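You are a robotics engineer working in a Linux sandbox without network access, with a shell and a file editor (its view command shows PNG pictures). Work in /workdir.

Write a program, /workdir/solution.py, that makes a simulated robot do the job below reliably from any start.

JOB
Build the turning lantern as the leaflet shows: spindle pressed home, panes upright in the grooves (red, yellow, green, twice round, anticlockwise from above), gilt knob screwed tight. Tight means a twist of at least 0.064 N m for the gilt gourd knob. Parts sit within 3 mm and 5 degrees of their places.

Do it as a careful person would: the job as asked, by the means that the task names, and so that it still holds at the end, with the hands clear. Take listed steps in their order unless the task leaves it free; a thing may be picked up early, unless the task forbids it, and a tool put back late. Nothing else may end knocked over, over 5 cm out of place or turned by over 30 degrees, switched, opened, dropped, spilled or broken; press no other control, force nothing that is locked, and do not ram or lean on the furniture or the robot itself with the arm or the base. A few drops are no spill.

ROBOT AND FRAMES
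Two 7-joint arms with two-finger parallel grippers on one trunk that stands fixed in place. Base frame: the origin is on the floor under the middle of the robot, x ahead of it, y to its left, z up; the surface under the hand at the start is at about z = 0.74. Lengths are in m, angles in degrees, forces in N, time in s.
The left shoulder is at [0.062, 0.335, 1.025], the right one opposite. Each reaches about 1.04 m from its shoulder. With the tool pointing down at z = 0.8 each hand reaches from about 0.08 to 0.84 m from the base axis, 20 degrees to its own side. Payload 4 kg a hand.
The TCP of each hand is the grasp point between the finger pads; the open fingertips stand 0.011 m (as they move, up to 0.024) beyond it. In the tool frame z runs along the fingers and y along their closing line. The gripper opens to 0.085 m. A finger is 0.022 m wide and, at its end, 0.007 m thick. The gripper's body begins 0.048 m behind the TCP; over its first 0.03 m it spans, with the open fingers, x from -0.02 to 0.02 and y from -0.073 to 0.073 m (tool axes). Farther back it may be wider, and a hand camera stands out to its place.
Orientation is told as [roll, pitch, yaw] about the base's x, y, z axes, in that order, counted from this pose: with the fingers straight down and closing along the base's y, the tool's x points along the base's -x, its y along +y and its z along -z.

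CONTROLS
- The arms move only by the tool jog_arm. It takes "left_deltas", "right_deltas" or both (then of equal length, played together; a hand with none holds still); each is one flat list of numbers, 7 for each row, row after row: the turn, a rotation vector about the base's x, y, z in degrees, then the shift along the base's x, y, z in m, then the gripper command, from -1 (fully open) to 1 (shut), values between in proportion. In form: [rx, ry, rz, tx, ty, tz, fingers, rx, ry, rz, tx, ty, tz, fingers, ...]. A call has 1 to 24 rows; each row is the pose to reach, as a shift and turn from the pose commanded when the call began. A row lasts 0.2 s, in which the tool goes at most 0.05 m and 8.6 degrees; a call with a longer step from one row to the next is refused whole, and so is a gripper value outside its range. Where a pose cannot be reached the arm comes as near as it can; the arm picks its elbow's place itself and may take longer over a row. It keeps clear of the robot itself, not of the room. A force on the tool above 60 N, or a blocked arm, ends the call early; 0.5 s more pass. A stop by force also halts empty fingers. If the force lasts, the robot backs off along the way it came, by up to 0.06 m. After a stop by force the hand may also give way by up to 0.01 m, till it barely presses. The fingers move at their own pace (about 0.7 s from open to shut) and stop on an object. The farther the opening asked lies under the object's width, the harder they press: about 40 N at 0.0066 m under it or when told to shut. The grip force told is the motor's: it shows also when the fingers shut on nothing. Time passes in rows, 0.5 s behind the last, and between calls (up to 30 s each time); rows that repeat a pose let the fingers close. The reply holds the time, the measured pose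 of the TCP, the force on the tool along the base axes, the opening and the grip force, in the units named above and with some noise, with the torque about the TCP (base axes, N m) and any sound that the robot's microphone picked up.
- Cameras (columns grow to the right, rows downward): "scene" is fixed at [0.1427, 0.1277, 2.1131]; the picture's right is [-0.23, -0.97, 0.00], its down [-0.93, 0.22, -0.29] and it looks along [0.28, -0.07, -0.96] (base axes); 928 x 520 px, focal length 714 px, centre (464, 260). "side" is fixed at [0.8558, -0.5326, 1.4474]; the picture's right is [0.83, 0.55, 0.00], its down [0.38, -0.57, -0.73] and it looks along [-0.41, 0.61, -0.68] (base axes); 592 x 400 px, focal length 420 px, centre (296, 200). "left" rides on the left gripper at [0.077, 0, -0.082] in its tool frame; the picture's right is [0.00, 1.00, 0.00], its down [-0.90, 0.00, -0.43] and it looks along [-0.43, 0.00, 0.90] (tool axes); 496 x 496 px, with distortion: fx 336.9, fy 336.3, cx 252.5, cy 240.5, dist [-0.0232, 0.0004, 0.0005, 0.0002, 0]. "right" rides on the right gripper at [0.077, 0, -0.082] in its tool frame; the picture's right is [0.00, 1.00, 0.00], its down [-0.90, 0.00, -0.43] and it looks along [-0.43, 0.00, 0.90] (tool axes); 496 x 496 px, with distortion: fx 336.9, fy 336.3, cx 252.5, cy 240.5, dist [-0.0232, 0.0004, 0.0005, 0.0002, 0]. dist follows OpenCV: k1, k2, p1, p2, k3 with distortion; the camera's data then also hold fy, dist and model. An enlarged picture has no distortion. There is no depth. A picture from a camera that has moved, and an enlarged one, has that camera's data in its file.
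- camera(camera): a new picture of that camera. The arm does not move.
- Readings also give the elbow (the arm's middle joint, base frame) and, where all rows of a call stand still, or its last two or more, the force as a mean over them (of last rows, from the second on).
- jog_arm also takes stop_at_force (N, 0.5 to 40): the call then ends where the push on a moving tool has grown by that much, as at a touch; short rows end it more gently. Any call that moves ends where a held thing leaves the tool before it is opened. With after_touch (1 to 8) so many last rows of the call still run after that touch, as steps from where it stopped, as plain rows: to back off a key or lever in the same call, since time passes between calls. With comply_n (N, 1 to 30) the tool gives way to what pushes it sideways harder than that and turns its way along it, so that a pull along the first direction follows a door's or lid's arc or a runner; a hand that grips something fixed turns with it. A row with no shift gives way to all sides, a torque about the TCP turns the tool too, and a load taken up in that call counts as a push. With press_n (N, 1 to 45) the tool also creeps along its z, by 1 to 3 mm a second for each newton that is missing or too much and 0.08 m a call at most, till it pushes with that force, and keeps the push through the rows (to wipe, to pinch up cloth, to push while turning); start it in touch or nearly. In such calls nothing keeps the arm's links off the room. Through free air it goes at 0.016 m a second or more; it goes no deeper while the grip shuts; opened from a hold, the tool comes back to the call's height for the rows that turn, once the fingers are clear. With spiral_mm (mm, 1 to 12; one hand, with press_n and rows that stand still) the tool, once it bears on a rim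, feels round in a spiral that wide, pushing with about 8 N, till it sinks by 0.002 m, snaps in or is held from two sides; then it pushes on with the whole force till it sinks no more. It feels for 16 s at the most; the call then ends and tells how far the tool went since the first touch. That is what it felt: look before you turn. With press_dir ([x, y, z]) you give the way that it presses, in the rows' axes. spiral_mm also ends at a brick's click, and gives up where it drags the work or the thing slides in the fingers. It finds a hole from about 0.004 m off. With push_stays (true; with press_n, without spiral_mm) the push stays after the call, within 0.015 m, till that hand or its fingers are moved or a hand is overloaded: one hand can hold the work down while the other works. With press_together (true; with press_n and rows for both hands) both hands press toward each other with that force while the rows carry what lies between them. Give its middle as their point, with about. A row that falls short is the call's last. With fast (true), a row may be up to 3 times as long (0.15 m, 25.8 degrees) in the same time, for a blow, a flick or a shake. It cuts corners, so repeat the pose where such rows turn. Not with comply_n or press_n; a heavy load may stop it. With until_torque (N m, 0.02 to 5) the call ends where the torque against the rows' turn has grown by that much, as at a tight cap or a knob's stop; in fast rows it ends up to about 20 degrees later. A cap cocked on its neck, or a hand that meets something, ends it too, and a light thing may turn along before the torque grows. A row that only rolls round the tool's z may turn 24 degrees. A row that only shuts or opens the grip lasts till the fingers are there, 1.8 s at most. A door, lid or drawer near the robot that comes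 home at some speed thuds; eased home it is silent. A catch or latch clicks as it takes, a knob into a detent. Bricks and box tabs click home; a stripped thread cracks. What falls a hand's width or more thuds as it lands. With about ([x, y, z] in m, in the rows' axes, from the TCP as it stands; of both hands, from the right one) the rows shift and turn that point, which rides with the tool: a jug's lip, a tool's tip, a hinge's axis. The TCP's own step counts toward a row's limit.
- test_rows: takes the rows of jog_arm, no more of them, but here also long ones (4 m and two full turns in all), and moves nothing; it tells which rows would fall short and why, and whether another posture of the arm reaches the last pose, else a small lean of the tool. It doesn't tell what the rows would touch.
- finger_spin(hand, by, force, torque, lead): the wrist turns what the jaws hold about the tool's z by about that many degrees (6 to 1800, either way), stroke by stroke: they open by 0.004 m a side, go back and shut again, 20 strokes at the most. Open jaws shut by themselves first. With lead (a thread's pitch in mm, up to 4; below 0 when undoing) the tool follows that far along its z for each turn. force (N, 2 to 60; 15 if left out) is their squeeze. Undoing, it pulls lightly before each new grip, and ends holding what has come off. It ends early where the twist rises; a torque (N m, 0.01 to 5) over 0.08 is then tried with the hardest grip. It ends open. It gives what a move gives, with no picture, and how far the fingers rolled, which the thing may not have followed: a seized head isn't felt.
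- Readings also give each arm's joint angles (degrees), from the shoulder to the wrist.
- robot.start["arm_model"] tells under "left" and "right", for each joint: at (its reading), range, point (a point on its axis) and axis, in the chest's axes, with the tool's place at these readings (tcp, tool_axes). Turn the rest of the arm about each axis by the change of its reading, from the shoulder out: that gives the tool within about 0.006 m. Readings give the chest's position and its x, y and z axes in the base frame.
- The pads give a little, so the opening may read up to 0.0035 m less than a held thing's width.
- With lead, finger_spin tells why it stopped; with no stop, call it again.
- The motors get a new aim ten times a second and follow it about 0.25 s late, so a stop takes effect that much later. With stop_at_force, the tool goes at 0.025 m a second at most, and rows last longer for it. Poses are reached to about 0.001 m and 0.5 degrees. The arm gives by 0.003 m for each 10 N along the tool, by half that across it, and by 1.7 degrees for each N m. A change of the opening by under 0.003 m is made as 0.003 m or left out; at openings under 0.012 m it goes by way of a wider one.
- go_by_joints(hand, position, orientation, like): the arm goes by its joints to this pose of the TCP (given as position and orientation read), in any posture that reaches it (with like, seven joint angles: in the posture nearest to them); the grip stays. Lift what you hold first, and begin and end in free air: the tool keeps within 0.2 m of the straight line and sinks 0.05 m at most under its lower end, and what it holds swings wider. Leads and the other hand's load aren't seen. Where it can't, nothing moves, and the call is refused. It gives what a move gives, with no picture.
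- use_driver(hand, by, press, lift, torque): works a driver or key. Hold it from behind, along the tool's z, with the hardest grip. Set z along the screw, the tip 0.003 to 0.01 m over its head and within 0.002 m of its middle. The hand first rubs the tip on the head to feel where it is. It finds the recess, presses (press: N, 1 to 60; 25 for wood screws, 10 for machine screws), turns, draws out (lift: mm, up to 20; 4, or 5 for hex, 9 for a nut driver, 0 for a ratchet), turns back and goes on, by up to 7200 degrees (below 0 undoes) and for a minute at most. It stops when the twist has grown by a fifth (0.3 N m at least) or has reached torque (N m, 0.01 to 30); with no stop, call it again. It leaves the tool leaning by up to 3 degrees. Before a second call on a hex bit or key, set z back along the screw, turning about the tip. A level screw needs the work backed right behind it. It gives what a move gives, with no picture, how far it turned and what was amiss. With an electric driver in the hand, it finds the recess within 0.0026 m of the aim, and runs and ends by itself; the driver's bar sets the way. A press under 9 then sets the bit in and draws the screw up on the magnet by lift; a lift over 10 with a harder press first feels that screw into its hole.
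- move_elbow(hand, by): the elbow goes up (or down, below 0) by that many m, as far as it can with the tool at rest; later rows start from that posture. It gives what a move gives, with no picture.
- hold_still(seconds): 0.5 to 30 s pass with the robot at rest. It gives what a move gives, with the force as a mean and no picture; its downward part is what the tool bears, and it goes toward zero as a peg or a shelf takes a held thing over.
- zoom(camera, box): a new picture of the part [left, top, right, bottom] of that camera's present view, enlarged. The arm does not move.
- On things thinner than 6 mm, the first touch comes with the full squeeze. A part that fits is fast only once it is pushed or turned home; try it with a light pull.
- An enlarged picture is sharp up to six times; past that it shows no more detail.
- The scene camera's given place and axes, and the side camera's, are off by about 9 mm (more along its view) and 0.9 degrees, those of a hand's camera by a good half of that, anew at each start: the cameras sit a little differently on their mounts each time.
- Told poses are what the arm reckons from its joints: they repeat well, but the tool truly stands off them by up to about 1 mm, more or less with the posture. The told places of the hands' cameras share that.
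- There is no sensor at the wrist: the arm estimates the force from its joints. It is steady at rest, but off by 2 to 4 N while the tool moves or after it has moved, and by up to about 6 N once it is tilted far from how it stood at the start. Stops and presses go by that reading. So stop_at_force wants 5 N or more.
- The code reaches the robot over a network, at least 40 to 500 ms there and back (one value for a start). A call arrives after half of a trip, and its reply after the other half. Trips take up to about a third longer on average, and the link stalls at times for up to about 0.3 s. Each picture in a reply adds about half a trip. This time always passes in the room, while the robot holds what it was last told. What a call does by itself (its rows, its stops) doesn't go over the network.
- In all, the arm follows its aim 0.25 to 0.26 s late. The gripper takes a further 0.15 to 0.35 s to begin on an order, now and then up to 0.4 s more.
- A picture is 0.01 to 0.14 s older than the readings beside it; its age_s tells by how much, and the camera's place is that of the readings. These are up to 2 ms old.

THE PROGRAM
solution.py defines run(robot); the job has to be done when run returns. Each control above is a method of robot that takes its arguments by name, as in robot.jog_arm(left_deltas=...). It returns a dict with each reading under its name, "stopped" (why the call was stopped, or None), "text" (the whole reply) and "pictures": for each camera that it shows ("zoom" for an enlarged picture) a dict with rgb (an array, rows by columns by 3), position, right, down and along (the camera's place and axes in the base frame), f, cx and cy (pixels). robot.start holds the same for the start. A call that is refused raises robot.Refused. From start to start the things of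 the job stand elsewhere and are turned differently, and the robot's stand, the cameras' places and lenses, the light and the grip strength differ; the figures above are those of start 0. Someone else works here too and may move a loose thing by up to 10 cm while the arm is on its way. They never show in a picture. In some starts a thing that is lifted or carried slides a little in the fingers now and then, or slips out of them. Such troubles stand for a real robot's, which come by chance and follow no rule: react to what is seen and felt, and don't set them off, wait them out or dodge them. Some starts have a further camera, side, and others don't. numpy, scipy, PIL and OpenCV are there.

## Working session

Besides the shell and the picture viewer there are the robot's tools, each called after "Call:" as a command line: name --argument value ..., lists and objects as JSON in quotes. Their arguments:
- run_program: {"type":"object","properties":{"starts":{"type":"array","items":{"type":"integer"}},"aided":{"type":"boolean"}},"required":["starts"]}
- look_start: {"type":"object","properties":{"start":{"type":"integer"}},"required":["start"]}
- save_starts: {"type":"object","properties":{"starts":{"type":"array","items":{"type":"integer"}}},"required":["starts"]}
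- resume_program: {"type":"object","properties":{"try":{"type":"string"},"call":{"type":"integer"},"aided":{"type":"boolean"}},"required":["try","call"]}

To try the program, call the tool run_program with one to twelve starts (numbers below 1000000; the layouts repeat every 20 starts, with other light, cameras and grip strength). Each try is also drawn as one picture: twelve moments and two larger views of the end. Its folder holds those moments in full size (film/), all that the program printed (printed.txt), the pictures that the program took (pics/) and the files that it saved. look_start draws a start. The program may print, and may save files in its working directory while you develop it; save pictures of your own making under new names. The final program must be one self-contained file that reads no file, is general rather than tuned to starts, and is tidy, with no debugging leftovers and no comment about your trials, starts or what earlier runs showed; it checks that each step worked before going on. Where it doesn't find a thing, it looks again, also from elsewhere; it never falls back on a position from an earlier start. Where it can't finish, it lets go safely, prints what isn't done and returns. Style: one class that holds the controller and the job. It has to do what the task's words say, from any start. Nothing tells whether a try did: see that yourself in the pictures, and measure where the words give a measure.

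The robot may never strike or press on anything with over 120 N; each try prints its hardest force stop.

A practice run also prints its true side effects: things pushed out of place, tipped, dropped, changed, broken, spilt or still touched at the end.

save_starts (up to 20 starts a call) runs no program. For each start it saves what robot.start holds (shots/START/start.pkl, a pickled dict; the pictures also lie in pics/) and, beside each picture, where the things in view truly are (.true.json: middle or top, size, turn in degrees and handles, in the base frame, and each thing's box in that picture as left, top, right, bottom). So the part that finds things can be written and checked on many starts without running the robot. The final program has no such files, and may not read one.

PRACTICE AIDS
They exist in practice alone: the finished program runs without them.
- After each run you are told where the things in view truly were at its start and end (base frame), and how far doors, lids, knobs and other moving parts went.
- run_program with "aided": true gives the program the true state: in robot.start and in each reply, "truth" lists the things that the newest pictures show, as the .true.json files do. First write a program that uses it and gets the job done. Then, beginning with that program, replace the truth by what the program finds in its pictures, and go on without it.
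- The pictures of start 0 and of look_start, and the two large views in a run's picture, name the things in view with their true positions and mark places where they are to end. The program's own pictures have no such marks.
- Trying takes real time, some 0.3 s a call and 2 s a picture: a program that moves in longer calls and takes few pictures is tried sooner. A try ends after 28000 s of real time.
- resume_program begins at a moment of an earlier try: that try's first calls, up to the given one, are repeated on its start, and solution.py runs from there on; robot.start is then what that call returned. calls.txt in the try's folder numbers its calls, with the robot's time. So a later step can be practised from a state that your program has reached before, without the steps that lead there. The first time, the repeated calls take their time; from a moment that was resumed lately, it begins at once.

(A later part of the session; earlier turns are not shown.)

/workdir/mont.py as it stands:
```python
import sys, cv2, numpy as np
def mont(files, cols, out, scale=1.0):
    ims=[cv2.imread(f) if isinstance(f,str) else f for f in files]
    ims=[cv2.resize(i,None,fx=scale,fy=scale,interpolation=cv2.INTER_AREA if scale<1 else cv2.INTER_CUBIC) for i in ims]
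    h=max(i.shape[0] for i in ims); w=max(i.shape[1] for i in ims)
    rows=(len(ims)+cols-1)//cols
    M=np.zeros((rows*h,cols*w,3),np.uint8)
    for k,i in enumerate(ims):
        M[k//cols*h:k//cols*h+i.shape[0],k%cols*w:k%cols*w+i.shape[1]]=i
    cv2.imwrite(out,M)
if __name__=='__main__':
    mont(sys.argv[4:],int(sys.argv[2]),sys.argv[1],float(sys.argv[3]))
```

View /workdir/v/a.png

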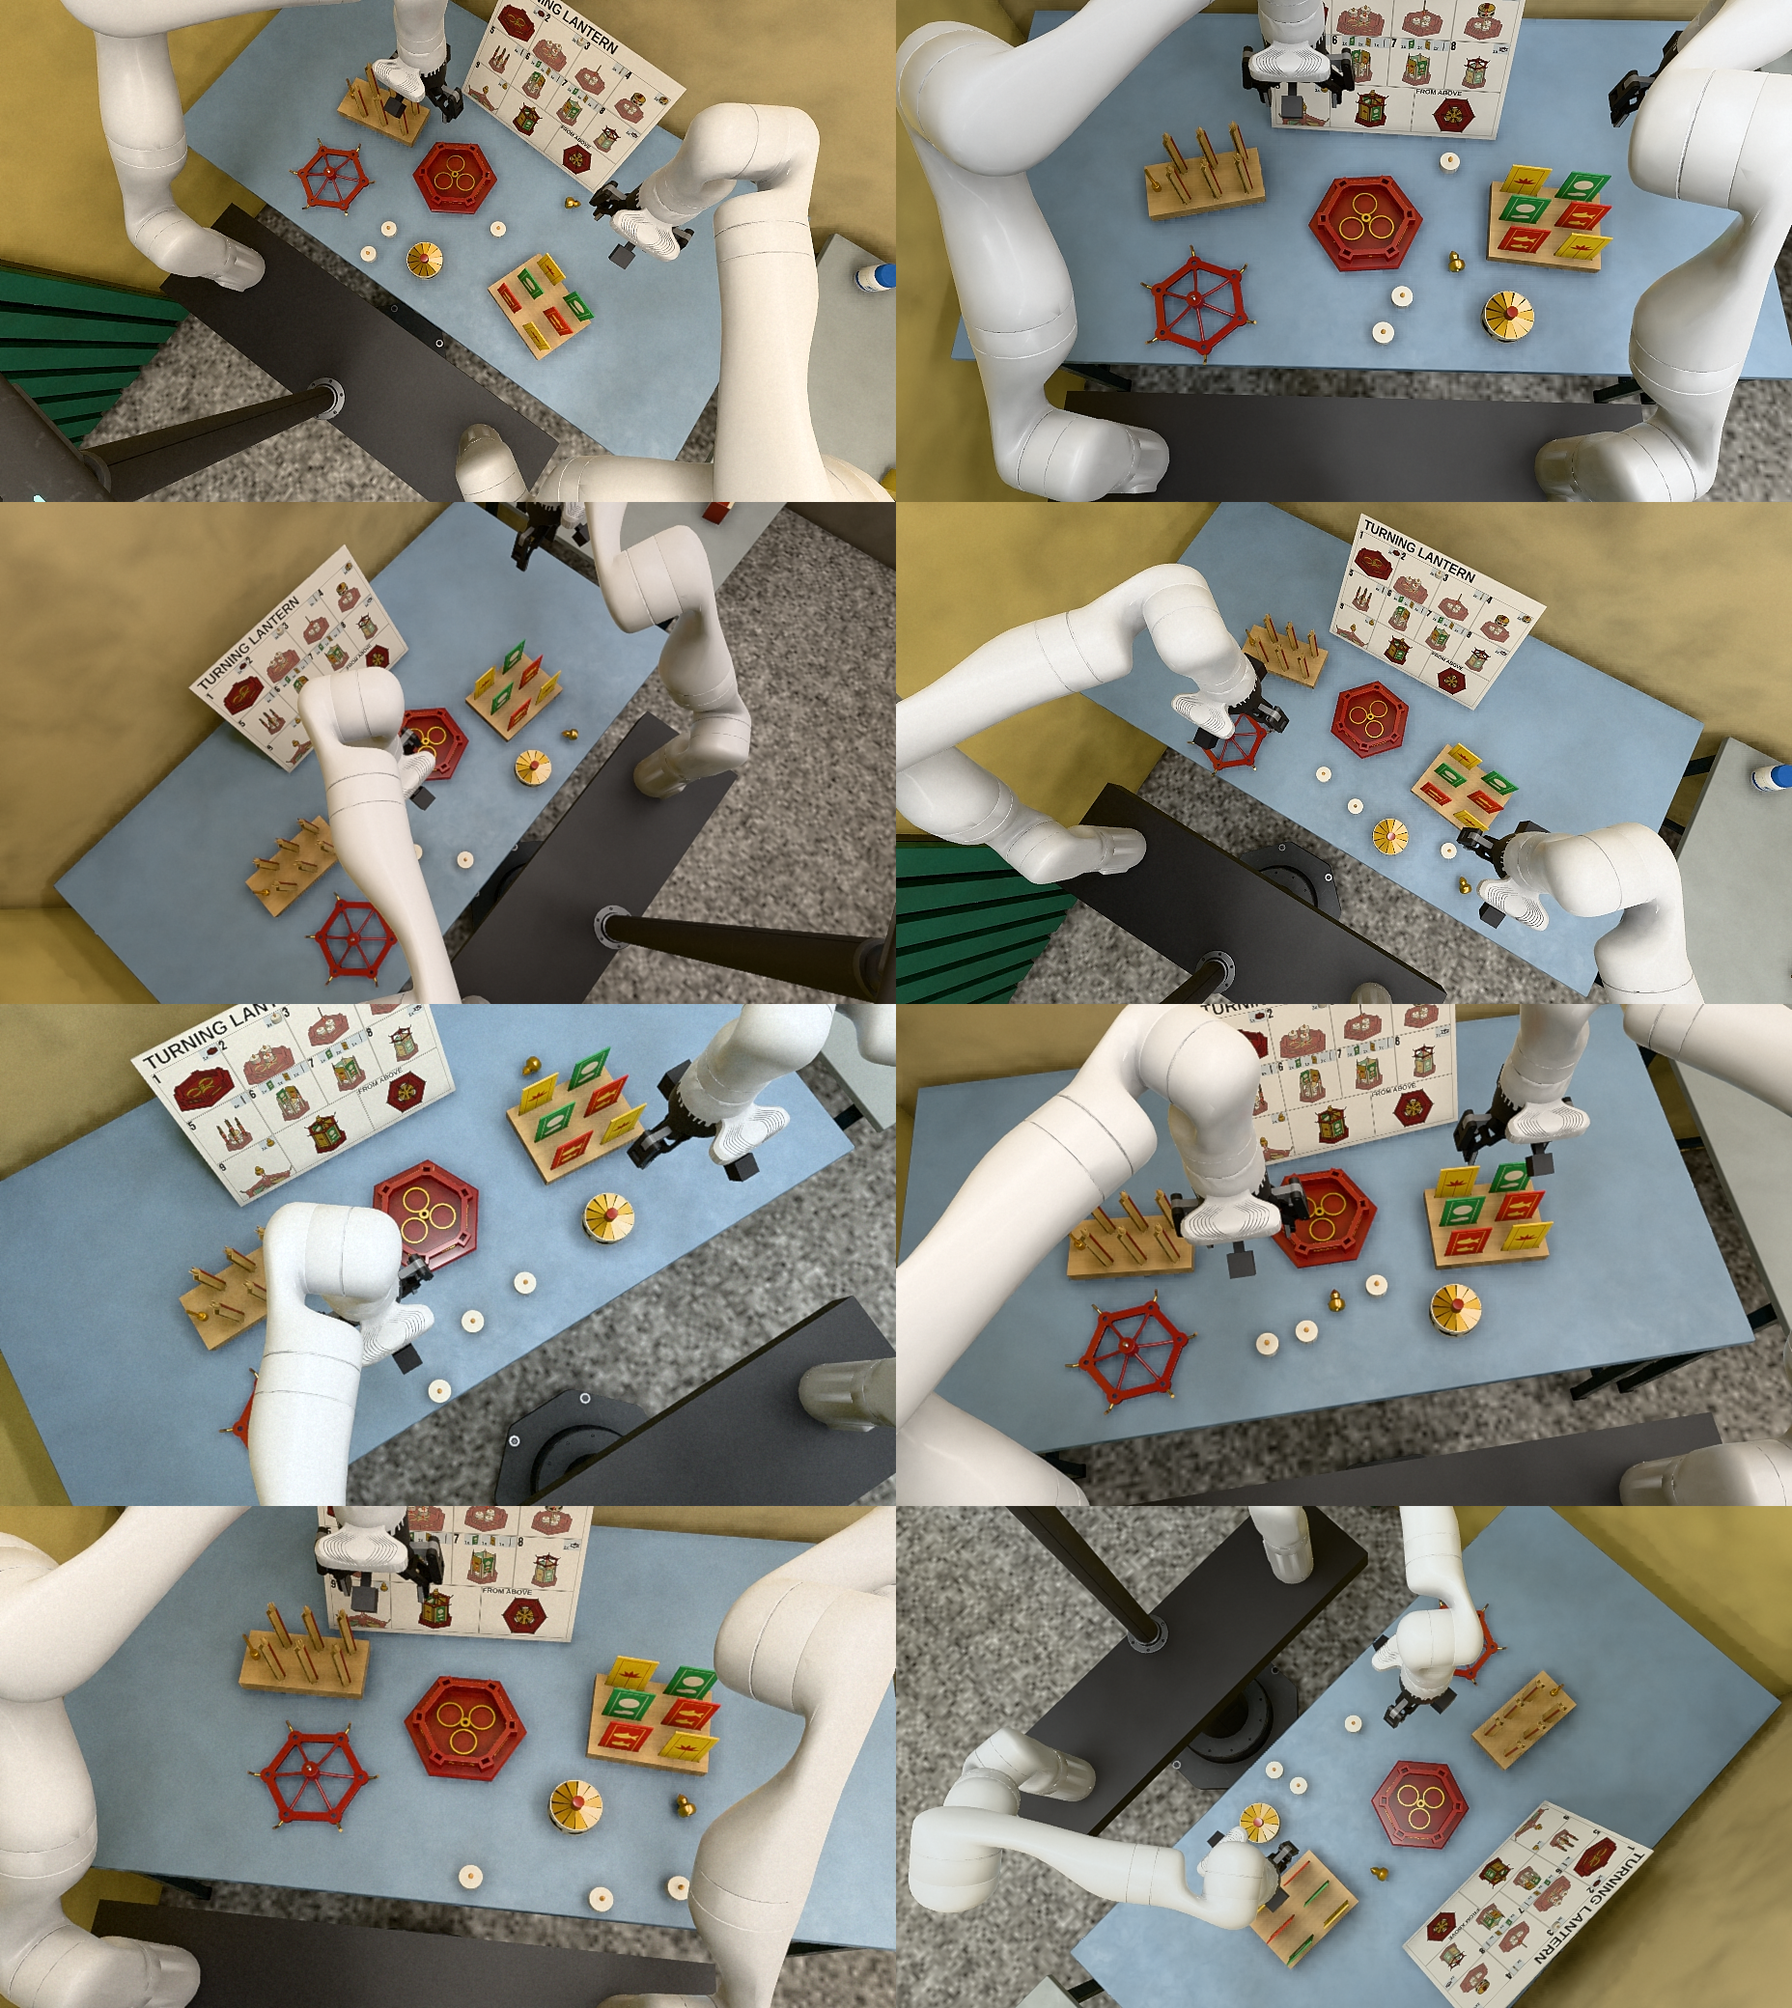

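View /workdir/v/b.png

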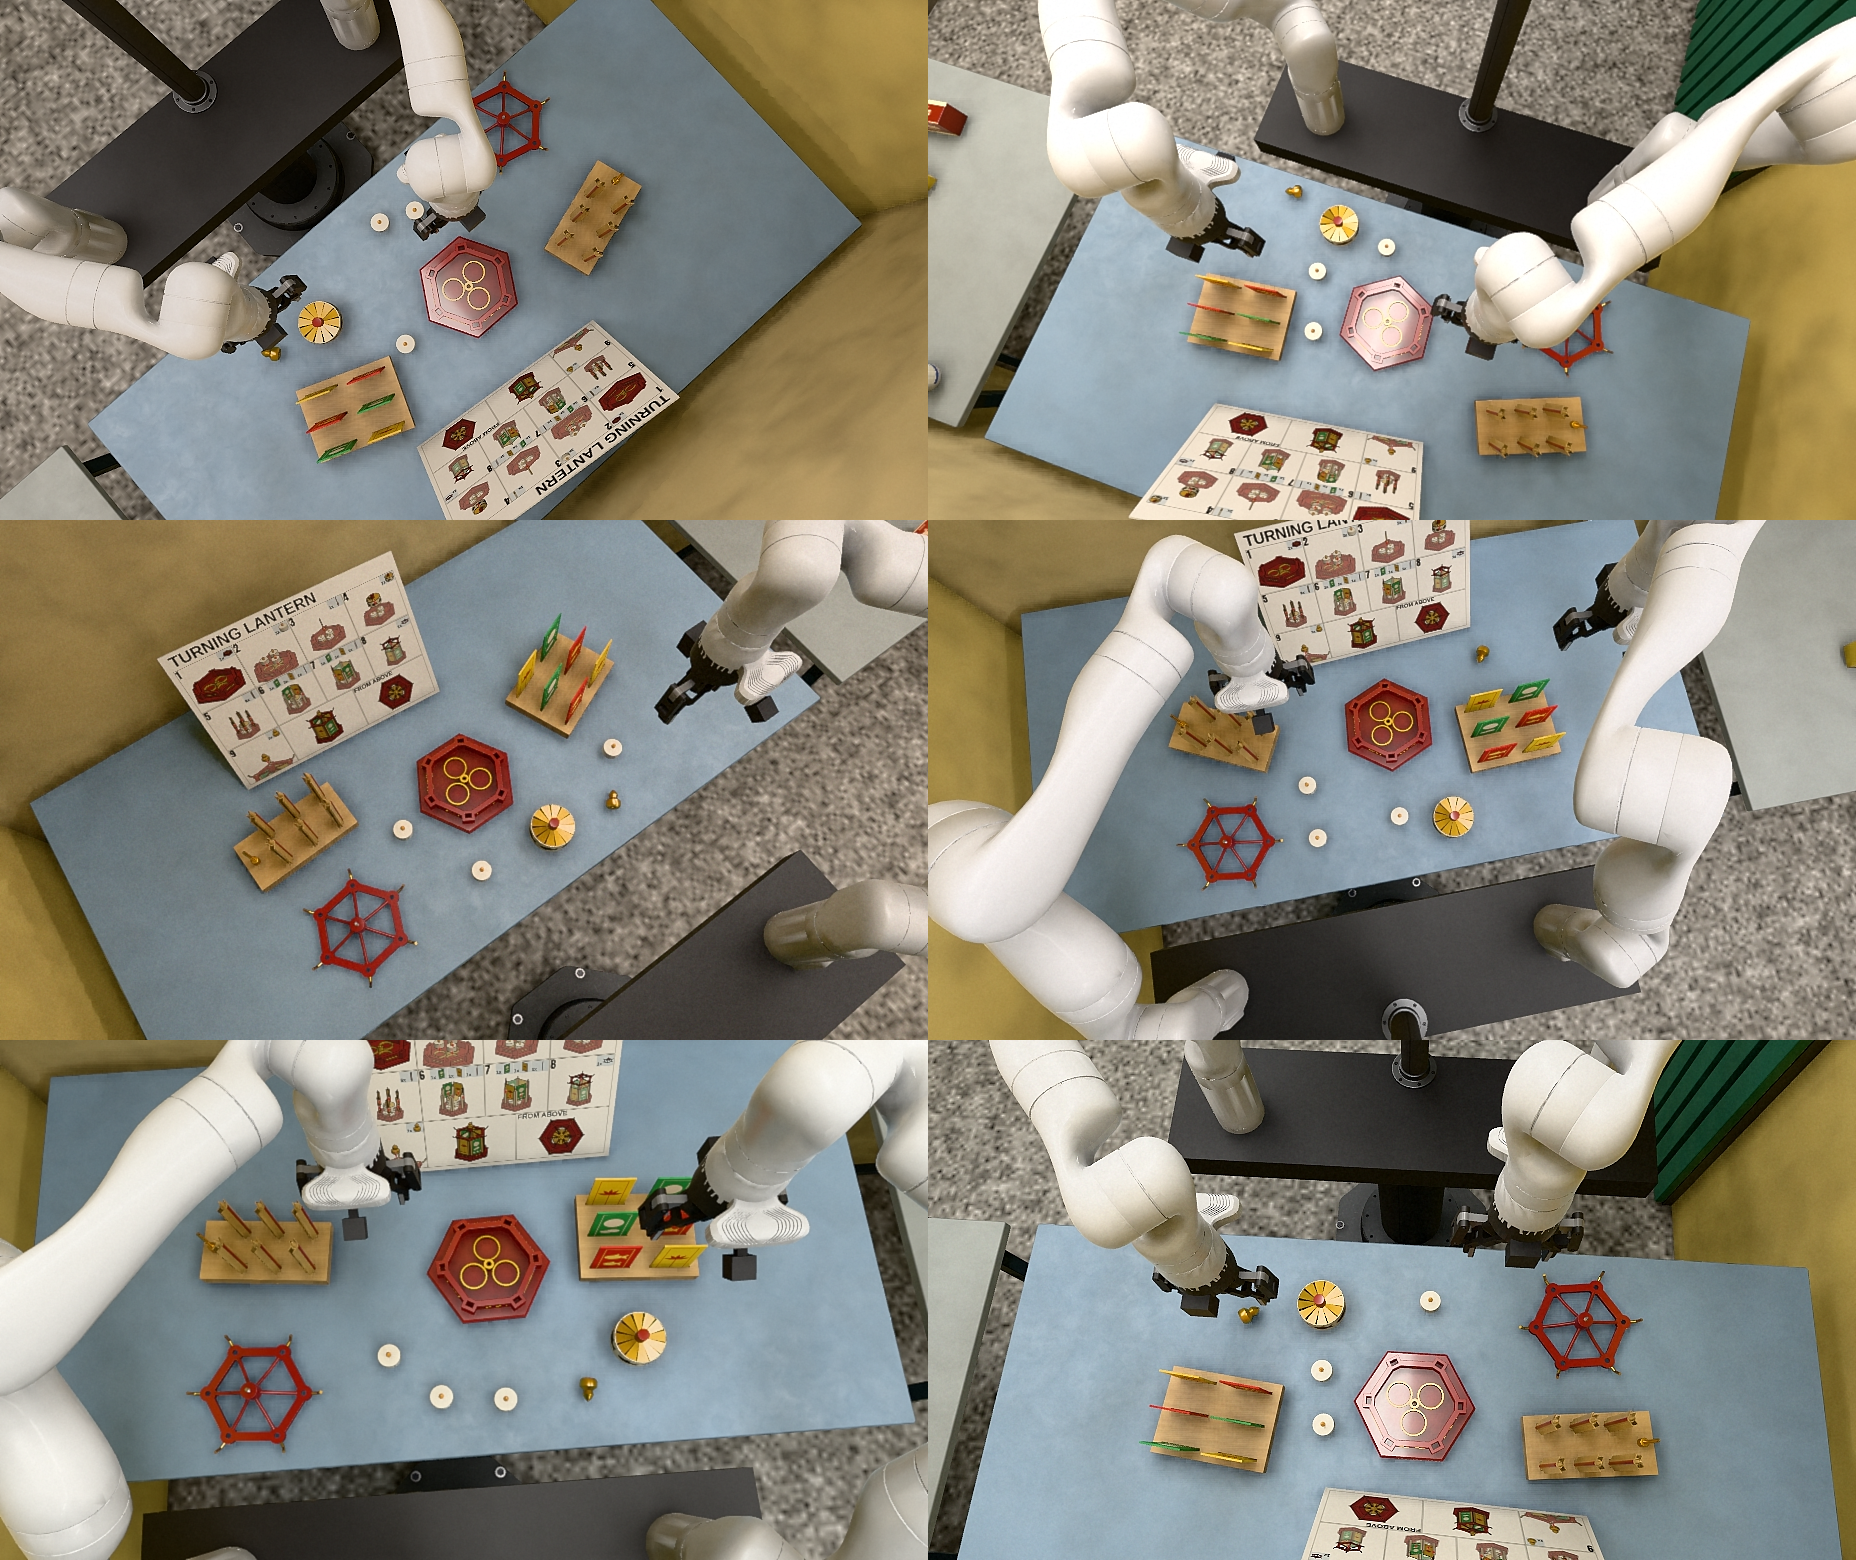

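```bash
cd /workdir; cat > lib0.py <<'E'
import numpy as np, cv2, json
from scipy.spatial.transform import Rotation as Rot
R0=np.diag([-1.,1.,-1.])
def rot(rpy): return Rot.from_euler('xyz',rpy,degrees=True).as_matrix()@R0
class Arm:
    def __init__(s,robot):
        s.r=robot; s.last=robot.start; s.grip={'left':-1,'right':-1}
    def pose(s,h): return np.array(s.last[h+'_position']),rot(s.last[h+'_orientation'])
    def call(s,name,**k):
        r=getattr(s.r,name)(**k)
        if 'left_position' in r: s.last=r
        return r
    def move(s,h,p,rpy=None,grip=None,step=.04,**k):
        for it in range(5):
            p0,Rc=s.pose(h)
            rv=np.zeros(3) if rpy is None else Rot.from_matrix(rot(rpy)@Rc.T).as_rotvec(degrees=True)
            d=np.array(p)-p0
            n=max(1,int(np.ceil(max(np.linalg.norm(d)/step,np.linalg.norm(rv)/8))))
            if grip is not None: s.grip[h]=grip
            rows=[]
            for i in range(1,min(n,23)+1): rows+=list(rv*i/n)+list(d*i/n)+[s.grip[h]]
            rows+=rows[-7:]
            r=s.call('jog_arm',**{h+'_deltas':[float(x) for x in rows]},**k)
            if n<=23 or r['stopped']: break
        return r
E
cat lib0.py > solution.py; cat >> solution.py <<'E'
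def run(robot):
    a=Arm(robot)
    r=a.move('left',[0.45,0.5,1.06],[0,0,0]); print(r['text']); print(r.keys(), r['pictures'].keys())
    print(json.dumps(r.get('truth'))[:6000])
    for box in ([340,25,460,115],[455,25,575,115],[345,95,465,200],[455,95,575,200]):
        r=a.call('zoom',camera='scene',box=box); print(r['text'], r['pictures']['zoom']['rgb'].shape)
    r=a.move('left',[0.62,0.03,1.02],[0,-20,0]); print(r['text'])
    r=a.call('camera',camera='left')
    for box in ([0,0,250,250],[246,0,496,250],[0,200,250,450],[246,200,496,450]):
        r=a.call('zoom',camera='left',box=box); print(r['text'], {k:(v.shape if k=='rgb' else v) for k,v in r['pictures']['zoom'].items()})
    r=a.move('left',[0.482,0.007,0.90],[0,0,0]); print(r['text'])
    r=a.call('zoom',camera='left',box=[100,20,400,320])
    r=a.move('left',[0.61,0.33,0.96],[0,0,0]); print(r['text'])
    r=a.call('zoom',camera='left',box=[100,20,400,320])
    r=a.move('left',[0.38,0.33,0.90],[0,0,0]); print(r['text'])
    r=a.call('zoom',camera='left',box=[100,20,400,320])
    print(json.dumps(r.get('truth'))[:6000])
E
```

```text
(no output)
```

Call:
run_program --starts '[0]' --aided true

```text
start 0: the program ran to its end; ended at 18 s after 17 calls; force stops 0; side effects: none; picture: runs/002_start0/film.png
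truly, at the start (base frame, m): lantern base middle [0.482, 0.007, 0.758], turned -93.0 degrees; battery tea light middle [0.292, -0.008, 0.757], turned -157.0 degrees; battery tea light middle [0.408, 0.17, 0.757], turned 96.0 degrees; battery tea light middle [0.311, 0.118, 0.757], turned 123.0 degrees; paper carp wheel middle [0.397, -0.214, 0.768], turned 144.0 degrees; grooved lantern post middle [0.584, 0.356, 0.818], turned -90.0 degrees; grooved lantern post middle [0.583, 0.301, 0.818], turned -90.0 degrees; grooved lantern post middle [0.583, 0.246, 0.818], turned -90.0 degrees; grooved lantern post middle [0.644, 0.356, 0.818], turned -90.0 degrees; grooved lantern post middle [0.643, 0.301, 0.818], turned -90.0 degrees; grooved lantern post middle [0.643, 0.246, 0.818], turned -90.0 degrees; red lantern pane middle [0.52, -0.246, 0.798], turned -68.0 degrees; yellow lantern pane middle [0.556, -0.335, 0.798], turned -68.0 degrees; green lantern pane middle [0.571, -0.225, 0.798], turned -68.0 degrees; red lantern pane middle [0.607, -0.314, 0.798], turned -68.0 degrees; yellow lantern pane middle [0.622, -0.205, 0.798], turned -68.0 degrees
truly, at the end (base frame, m): lantern base middle [0.482, 0.007, 0.758], turned -93.0 degrees; battery tea light middle [0.292, -0.008, 0.757], turned -157.0 degrees; battery tea light middle [0.408, 0.17, 0.757], turned 96.0 degrees; battery tea light middle [0.311, 0.118, 0.757], turned 123.0 degrees; paper carp wheel middle [0.397, -0.214, 0.768], turned 144.0 degrees; grooved lantern post middle [0.584, 0.356, 0.818], turned -90.0 degrees; grooved lantern post middle [0.583, 0.301, 0.818], turned -90.0 degrees; grooved lantern post middle [0.583, 0.246, 0.818], turned -90.0 degrees; grooved lantern post middle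 [0.644, 0.356, 0.818], turned -90.0 degrees; grooved lantern post middle [0.643, 0.301, 0.818], turned -90.0 degrees; grooved lantern post middle [0.643, 0.246, 0.818], turned -90.0 degrees; red lantern pane middle [0.52, -0.246, 0.798], turned -68.0 degrees; yellow lantern pane middle [0.556, -0.335, 0.798], turned -68.0 degrees; green lantern pane middle [0.571, -0.225, 0.798], turned -68.0 degrees; red lantern pane middle [0.607, -0.314, 0.798], turned -68.0 degrees; yellow lantern pane middle [0.622, -0.205, 0.798], turned -68.0 degrees
0001, 0.0001, 1.0247]
chest axes: [[1.0, 0.0, 0.0], [0.0, 1.0, 0.0], [0.0, 0.0, 1.0]]
[{"name": "lantern base", "centre": [0.482, 0.007, 0.758], "size": [0.204, 0.177, 0.036], "yaw": -93.0, "tilt": 0, "foot_top_z": [0.74, 0.776]}, {"name": "battery tea light", "centre": [0.292, -0.008, 0.757], "size": [0.036, 0.036, 0.035], "yaw": -157.0, "tilt": 0, "foot_top_z": [0.74, 0.775]}, {"name": "battery tea light", "centre": [0.408, 0.17, 0.757], "size": [0.036, 0.036, 0.035], "yaw": 96.0, "tilt": 0, "foot_top_z": [0.74, 0.775]}, {"name": "battery tea light", "centre": [0.311, 0.118, 0.757], "size": [0.036, 0.036, 0.035], "yaw": 123.0, "tilt": 0, "foot_top_z": [0.74, 0.775]}, {"name": "paper carp wheel", "centre": [0.397, -0.214, 0.768], "size": [0.08, 0.08, 0.057], "yaw": 144.0, "tilt": 0, "foot_top_z": [0.74, 0.797]}, {"name": "grooved lantern post", "centre": [0.584, 0.356, 0.818], "size": [0.015, 0.024, 0.145], "yaw": -90.0, "tilt": 0, "foot_top_z": [0.746, 0.891]}, {"name": "grooved lantern post", "centre": [0.583, 0.301, 0.818], "size": [0.015, 0.024, 0.145], "yaw": -90.0, "tilt": 0, "foot_top_z": [0.746, 0.891]}, {"name": "grooved lantern post", "centre": [0.583, 0.246, 0.818], "size": [0.015, 0.024, 0.145], "yaw": -90.0, "tilt": 0,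 "foot_top_z": [0.746, 0.891]}, {"name": "grooved lantern post", "centre": [0.644, 0.356, 0.818], "size": [0.015, 0.024, 0.145], "yaw": -90.0, "tilt": 0, "foot_top_z": [0.746, 0.891]}, {"name": "grooved lantern post", "centre": [0.643, 0.301, 0.818], "size": [0.015, 0.024, 0.145], "yaw": -90.0, "tilt": 0, "foot_top_z": [0.746, 0.891]}, {"name": "grooved lantern post", "centre": [0.643, 0.246, 0.818], "size": [0.015, 0.024, 0.145], "yaw": -90.0, "tilt": 0, "foot_top_z": [0.746, 0.891]}, {"name": "red lantern pane", "centre": [0.52, -0.246, 0.798], "size": [0.064, 0.003, 0.108], "yaw": -68.0, "tilt": 2, "foot_top_z": [0.744, 0.852]}, {"name": "yellow lantern pane", "centre": [0.556, -0.335, 0.798], "size": [0.064, 0.003, 0.108], "yaw": -68.0, "tilt": 2, "foot_top_z": [0.744, 0.852]}, {"name": "green lantern pane", "centre": [0.571, -0.225, 0.798], "size": [0.064, 0.003, 0.108], "yaw": -68.0, "tilt": 2, "foot_top_z": [0.744, 0.852]}, {"name": "red lantern pane", "centre": [0.607, -0.314, 0.798], "size": [0.064, 0.003, 0.108], "yaw": -68.0, "tilt": 2, "foot_top_z": [0.744, 0.852]}, {"name": "yellow lantern pane", "centre": [0.622, -0.205, 0.798], "size": [0.064, 0.003, 0.108], "yaw": -68.0, "tilt": 2, "foot_top_z": [0.744, 0.852]}]
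```

```bash
cd /workdir; ls runs/002_start0 runs/002_start0/pics; cut -c1-300 runs/002_start0/printed.txt | head -90; cat runs/002_start0/calls.txt | cut -c1-200
```

```text
runs/002_start0:
calls.txt
film
film.png
pics
printed.txt
solution.py

runs/002_start0/pics:
000_left.json
000_left.png
000_right.json
000_right.png
000_scene.json
000_scene.png
000_side.json
000_side.png
002_zoom.json
002_zoom.png
003_zoom.json
003_zoom.png
004_zoom.json
004_zoom.png
005_zoom.json
005_zoom.png
008_left.json
008_left.png
009_zoom.json
009_zoom.png
010_zoom.json
010_zoom.png
011_zoom.json
011_zoom.png
012_zoom.json
012_zoom.png
014_zoom.json
014_zoom.png
017_zoom.json
017_zoom.png
019_zoom.json
019_zoom.png
time_s: 3.3
left_position: [0.4504, 0.5006, 1.0602]
left_orientation: [-0.1, -0.1, 0.0]
left_wrist_force: [0.9, -0.1, -1.2]
left_ft_torque: [0.17, -0.02, -0.08]
left_opening: 0.0851
left_gripper_force: 0.1
left_joint angles: [-66.5, 31.7, -71.9, 83.3, 30.0, 86.3, 175.4]
left_elbow: [0.1371, 0.5319, 1.386]
right_position: [0.5143, -0.3741, 0.9947]
right_orientation: [0.0, 0.0, -0.1]
right_wrist_force: [-0.3, -0.4, -0.5]
right_ft_torque: [0.08, -0.1, 0.06]
right_opening: 0.0851
right_gripper_force: 0.1
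right_joint angles: [37.5, 37.4, 74.8, 89.3, -36.4, 81.4, -140.2]
right_elbow: [0.2729, -0.1789, 1.3551]
left joints allow a turn about the tool's z of: [30.0, -360.0]
chest position: [0.0001, 0.0001, 1.0247]
chest axes: [[1.0, 0.0001, 0.0], [-0.0001, 1.0, 0.0], [0.0, 0.0, 1.0]]
dict_keys(['stopped', 'text', 'time_s', 'left_position', 'left_orientation', 'left_wrist_force', 'left_ft_torque', 'left_opening', 'left_gripper_force', 'left_joint angles', 'left_elbow', 'right_position', 'right_orientation', 'right_wrist_force', 'right_ft_torque', 'right_opening', 'right_gripper_f
[{"name": "lantern base", "centre": [0.482, 0.007, 0.758], "size": [0.204, 0.177, 0.036], "yaw": -93.0, "tilt": 0, "foot_top_z": [0.74, 0.776]}, {"name": "battery tea light", "centre": [0.292, -0.008, 0.757], "size": [0.036, 0.036, 0.035], "yaw": -157.0, "tilt": 0, "foot_top_z": [0.74, 0.775]}, {"na
5.78 times; it has an f, cx and cy of its own (520, 928, 3)
5.78 times; it has an f, cx and cy of its own (520, 928, 3)
4.95 times; it has an f, cx and cy of its own (520, 928, 3)
4.95 times; it has an f, cx and cy of its own (520, 928, 3)
time_s: 8.1
left_position: [0.619, 0.0292, 1.019]
left_orientation: [0.1, -19.9, 0.2]
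left_wrist_force: [0.9, 0.9, -1.5]
left_ft_torque: [0.03, 0.18, 0.04]
left_opening: 0.0851
left_gripper_force: 0.1
left_joint angles: [8.5, 44.4, -55.2, 65.9, 52.4, 75.6, 119.8]
left_elbow: [0.3482, 0.295, 1.3291]
right_position: [0.5142, -0.3743, 0.9947]
right_orientation: [0.0, 0.0, -0.1]
right_wrist_force: [-0.5, -0.2, 0.1]
right_ft_torque: [0.09, -0.03, 0.09]
right_opening: 0.0851
right_gripper_force: 0.1
right_joint angles: [37.5, 37.4, 74.8, 89.4, -36.4, 81.4, -140.2]
right_elbow: [0.2731, -0.18, 1.355]
left joints allow a turn about the tool's z of: [60.0, -350.0]
chest position: [0.0001, 0.0001, 1.0247]
chest axes: [[1.0, -0.0001, 0.0], [0.0001, 1.0, 0.0], [0.0, 0.0, 1.0]]
1.93 times; it has an f, cx and cy of its own {'position': array([0.5199, 0.0286, 1.071 ]), 'right': array([-2.5e-03,  1.0e+00,  9.0e-04]), 'down': array([0.7028, 0.0011, 0.7114]), 'along': array([ 0.7113,  0.0024, -0.7028]), 'f': 649.4, 'cx': 500.5, 'cy': 477.5, 'age_s': 0.099, 'rgb': (496, 496, 3)
1.93 times; it has an f, cx and cy of its own {'position': array([0.5199, 0.0287, 1.0709]), 'right': array([-0.0024,  1.    ,  0.001 ]), 'down': array([0.7028, 0.0009, 0.7113]), 'along': array([ 0.7113,  0.0025, -0.7028]), 'f': 650.4, 'cx': 13.2, 'cy': 477.5, 'age_s': 0.11, 'rgb': (496, 496, 3)}
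1.94 times; it has an f, cx and cy of its own {'position': array([0.5199, 0.0287, 1.071 ]), 'right': array([-0.0025,  1.    ,  0.001 ]), 'down': array([0.7029, 0.001 , 0.7113]), 'along': array([ 0.7113,  0.0025, -0.7029]), 'f': 653.2, 'cx': 500.8, 'cy': 79.9, 'age_s': 0.12, 'rgb': (496, 496, 3)}
1.94 times; it has an f, cx and cy of its own {'position': array([0.5199, 0.0287, 1.071 ]), 'right': array([-0.0025,  1.    ,  0.001 ]), 'down': array([0.7029, 0.001 , 0.7113]), 'along': array([ 0.7113,  0.0025, -0.7029]), 'f': 654.5, 'cx': 12.8, 'cy': 79.9, 'age_s': 0.108, 'rgb': (496, 496, 3)}
time_s: 11.6
left_position: [0.4822, 0.0077, 0.9006]
left_orientation: [-0.1, -0.2, 0.0]
left_wrist_force: [1.2, 0.4, -0.4]
left_ft_torque: [0.04, 0.06, -0.03]
left_opening: 0.0851
left_gripper_force: 0.1
left_joint angles: [8.7, 49.8, -56.7, 80.0, 42.2, 72.4, 111.5]
left_elbow: [0.3751, 0.29, 1.3011]
right_position: [0.5142, -0.374, 0.9948]
right_orientation: [0.0, 0.0, -0.1]
right_wrist_force: [-0.5, -0.2, 0.3]
right_ft_torque: [0.08, -0.02, 0.06]
right_opening: 0.0851
right_gripper_force: 0.2
right_joint angles: [37.5, 37.4, 74.8, 89.4, -36.4, 81.4, -140.2]
right_elbow: [0.2732, -0.179, 1.355]
left joints allow a turn about the tool's z of: [80.0, -360.0]
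chest position: [0.0001, 0.0001, 1.0247]
chest axes: [[1.0, 0.0, 0.0], [0.0, 1.0, 0.0], [0.0, 0.0, 1.0]]
time_s: 14.8
left_position: [0.6106, 0.3299, 0.96]
left_orientation: [0.0, 0.2, -0.1]
left_wrist_force: [0.6, 0.0, -1.1]
left_ft_torque: [0.01, 0.04, -0.01]
left_opening: 0.0851
left_gripper_force: 0.0
left_joint angles: [-27.5, 50.2, -62.2, 69.1, 43.0, 84.0, 151.3]
left_elbow: [0.3391, 0.4851, 1.2989]
right_position: [0.5144, -0.3738, 0.9949]
right_orientation: [0.0, 0.0, -0.1]
right_wrist_force: [-0.7, -0.5, -0.1]
right_ft_torque: [0.19, -0.02, 0.07]
right_opening: 0.0851
right_gripper_force: 0.1
right_joint angles: [37.5, 37.4, 74.8, 89.3, -36.4, 81.4, -140.2]
right_elbow: [0.2732, -0.179, 1.355]
left joints allow a turn about the tool's z of: [30.0, -360.0]
chest position: [0.0001, 0.0001, 1.0247]
chest axes: [[1.0, 0.0, 0.0], [0.0, 1.0, 0.0], [0.0, 0.0, 1.0]]
1 3.3 s jog_arm
2 3.5 s zoom
3 3.9 s zoom
4 4.2 s zoom
5 4.5 s zoom
6 8.1 s jog_arm
7 8.3 s camera
8 8.7 s zoom
9 9.0 s zoom
10 9.3 s zoom
11 9.6 s zoom
12 11.6 s jog_arm
13 11.8 s zoom
14 14.8 s jog_arm
15 15.0 s zoom
16 17.4 s jog_arm
17 17.6 s zoom
```

```bash
cd /workdir; P=runs/002_start0/pics; python3 mont.py v/a.png 2 1 $P/00{2,3,4,5}_zoom.png; python3 - <<'E'
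import cv2
from mont import mont
P='runs/002_start0/pics/'
mont([cv2.imread(P+f'{k}_zoom.png')[::-1,::-1] for k in ('012','011','010','009')],2,'v/b.png',1.6)
mont([P+f'{k}_zoom.png' for k in ('014','017','019')],3,'v/c.png',1.3)
E
```

```text
(no output)
```

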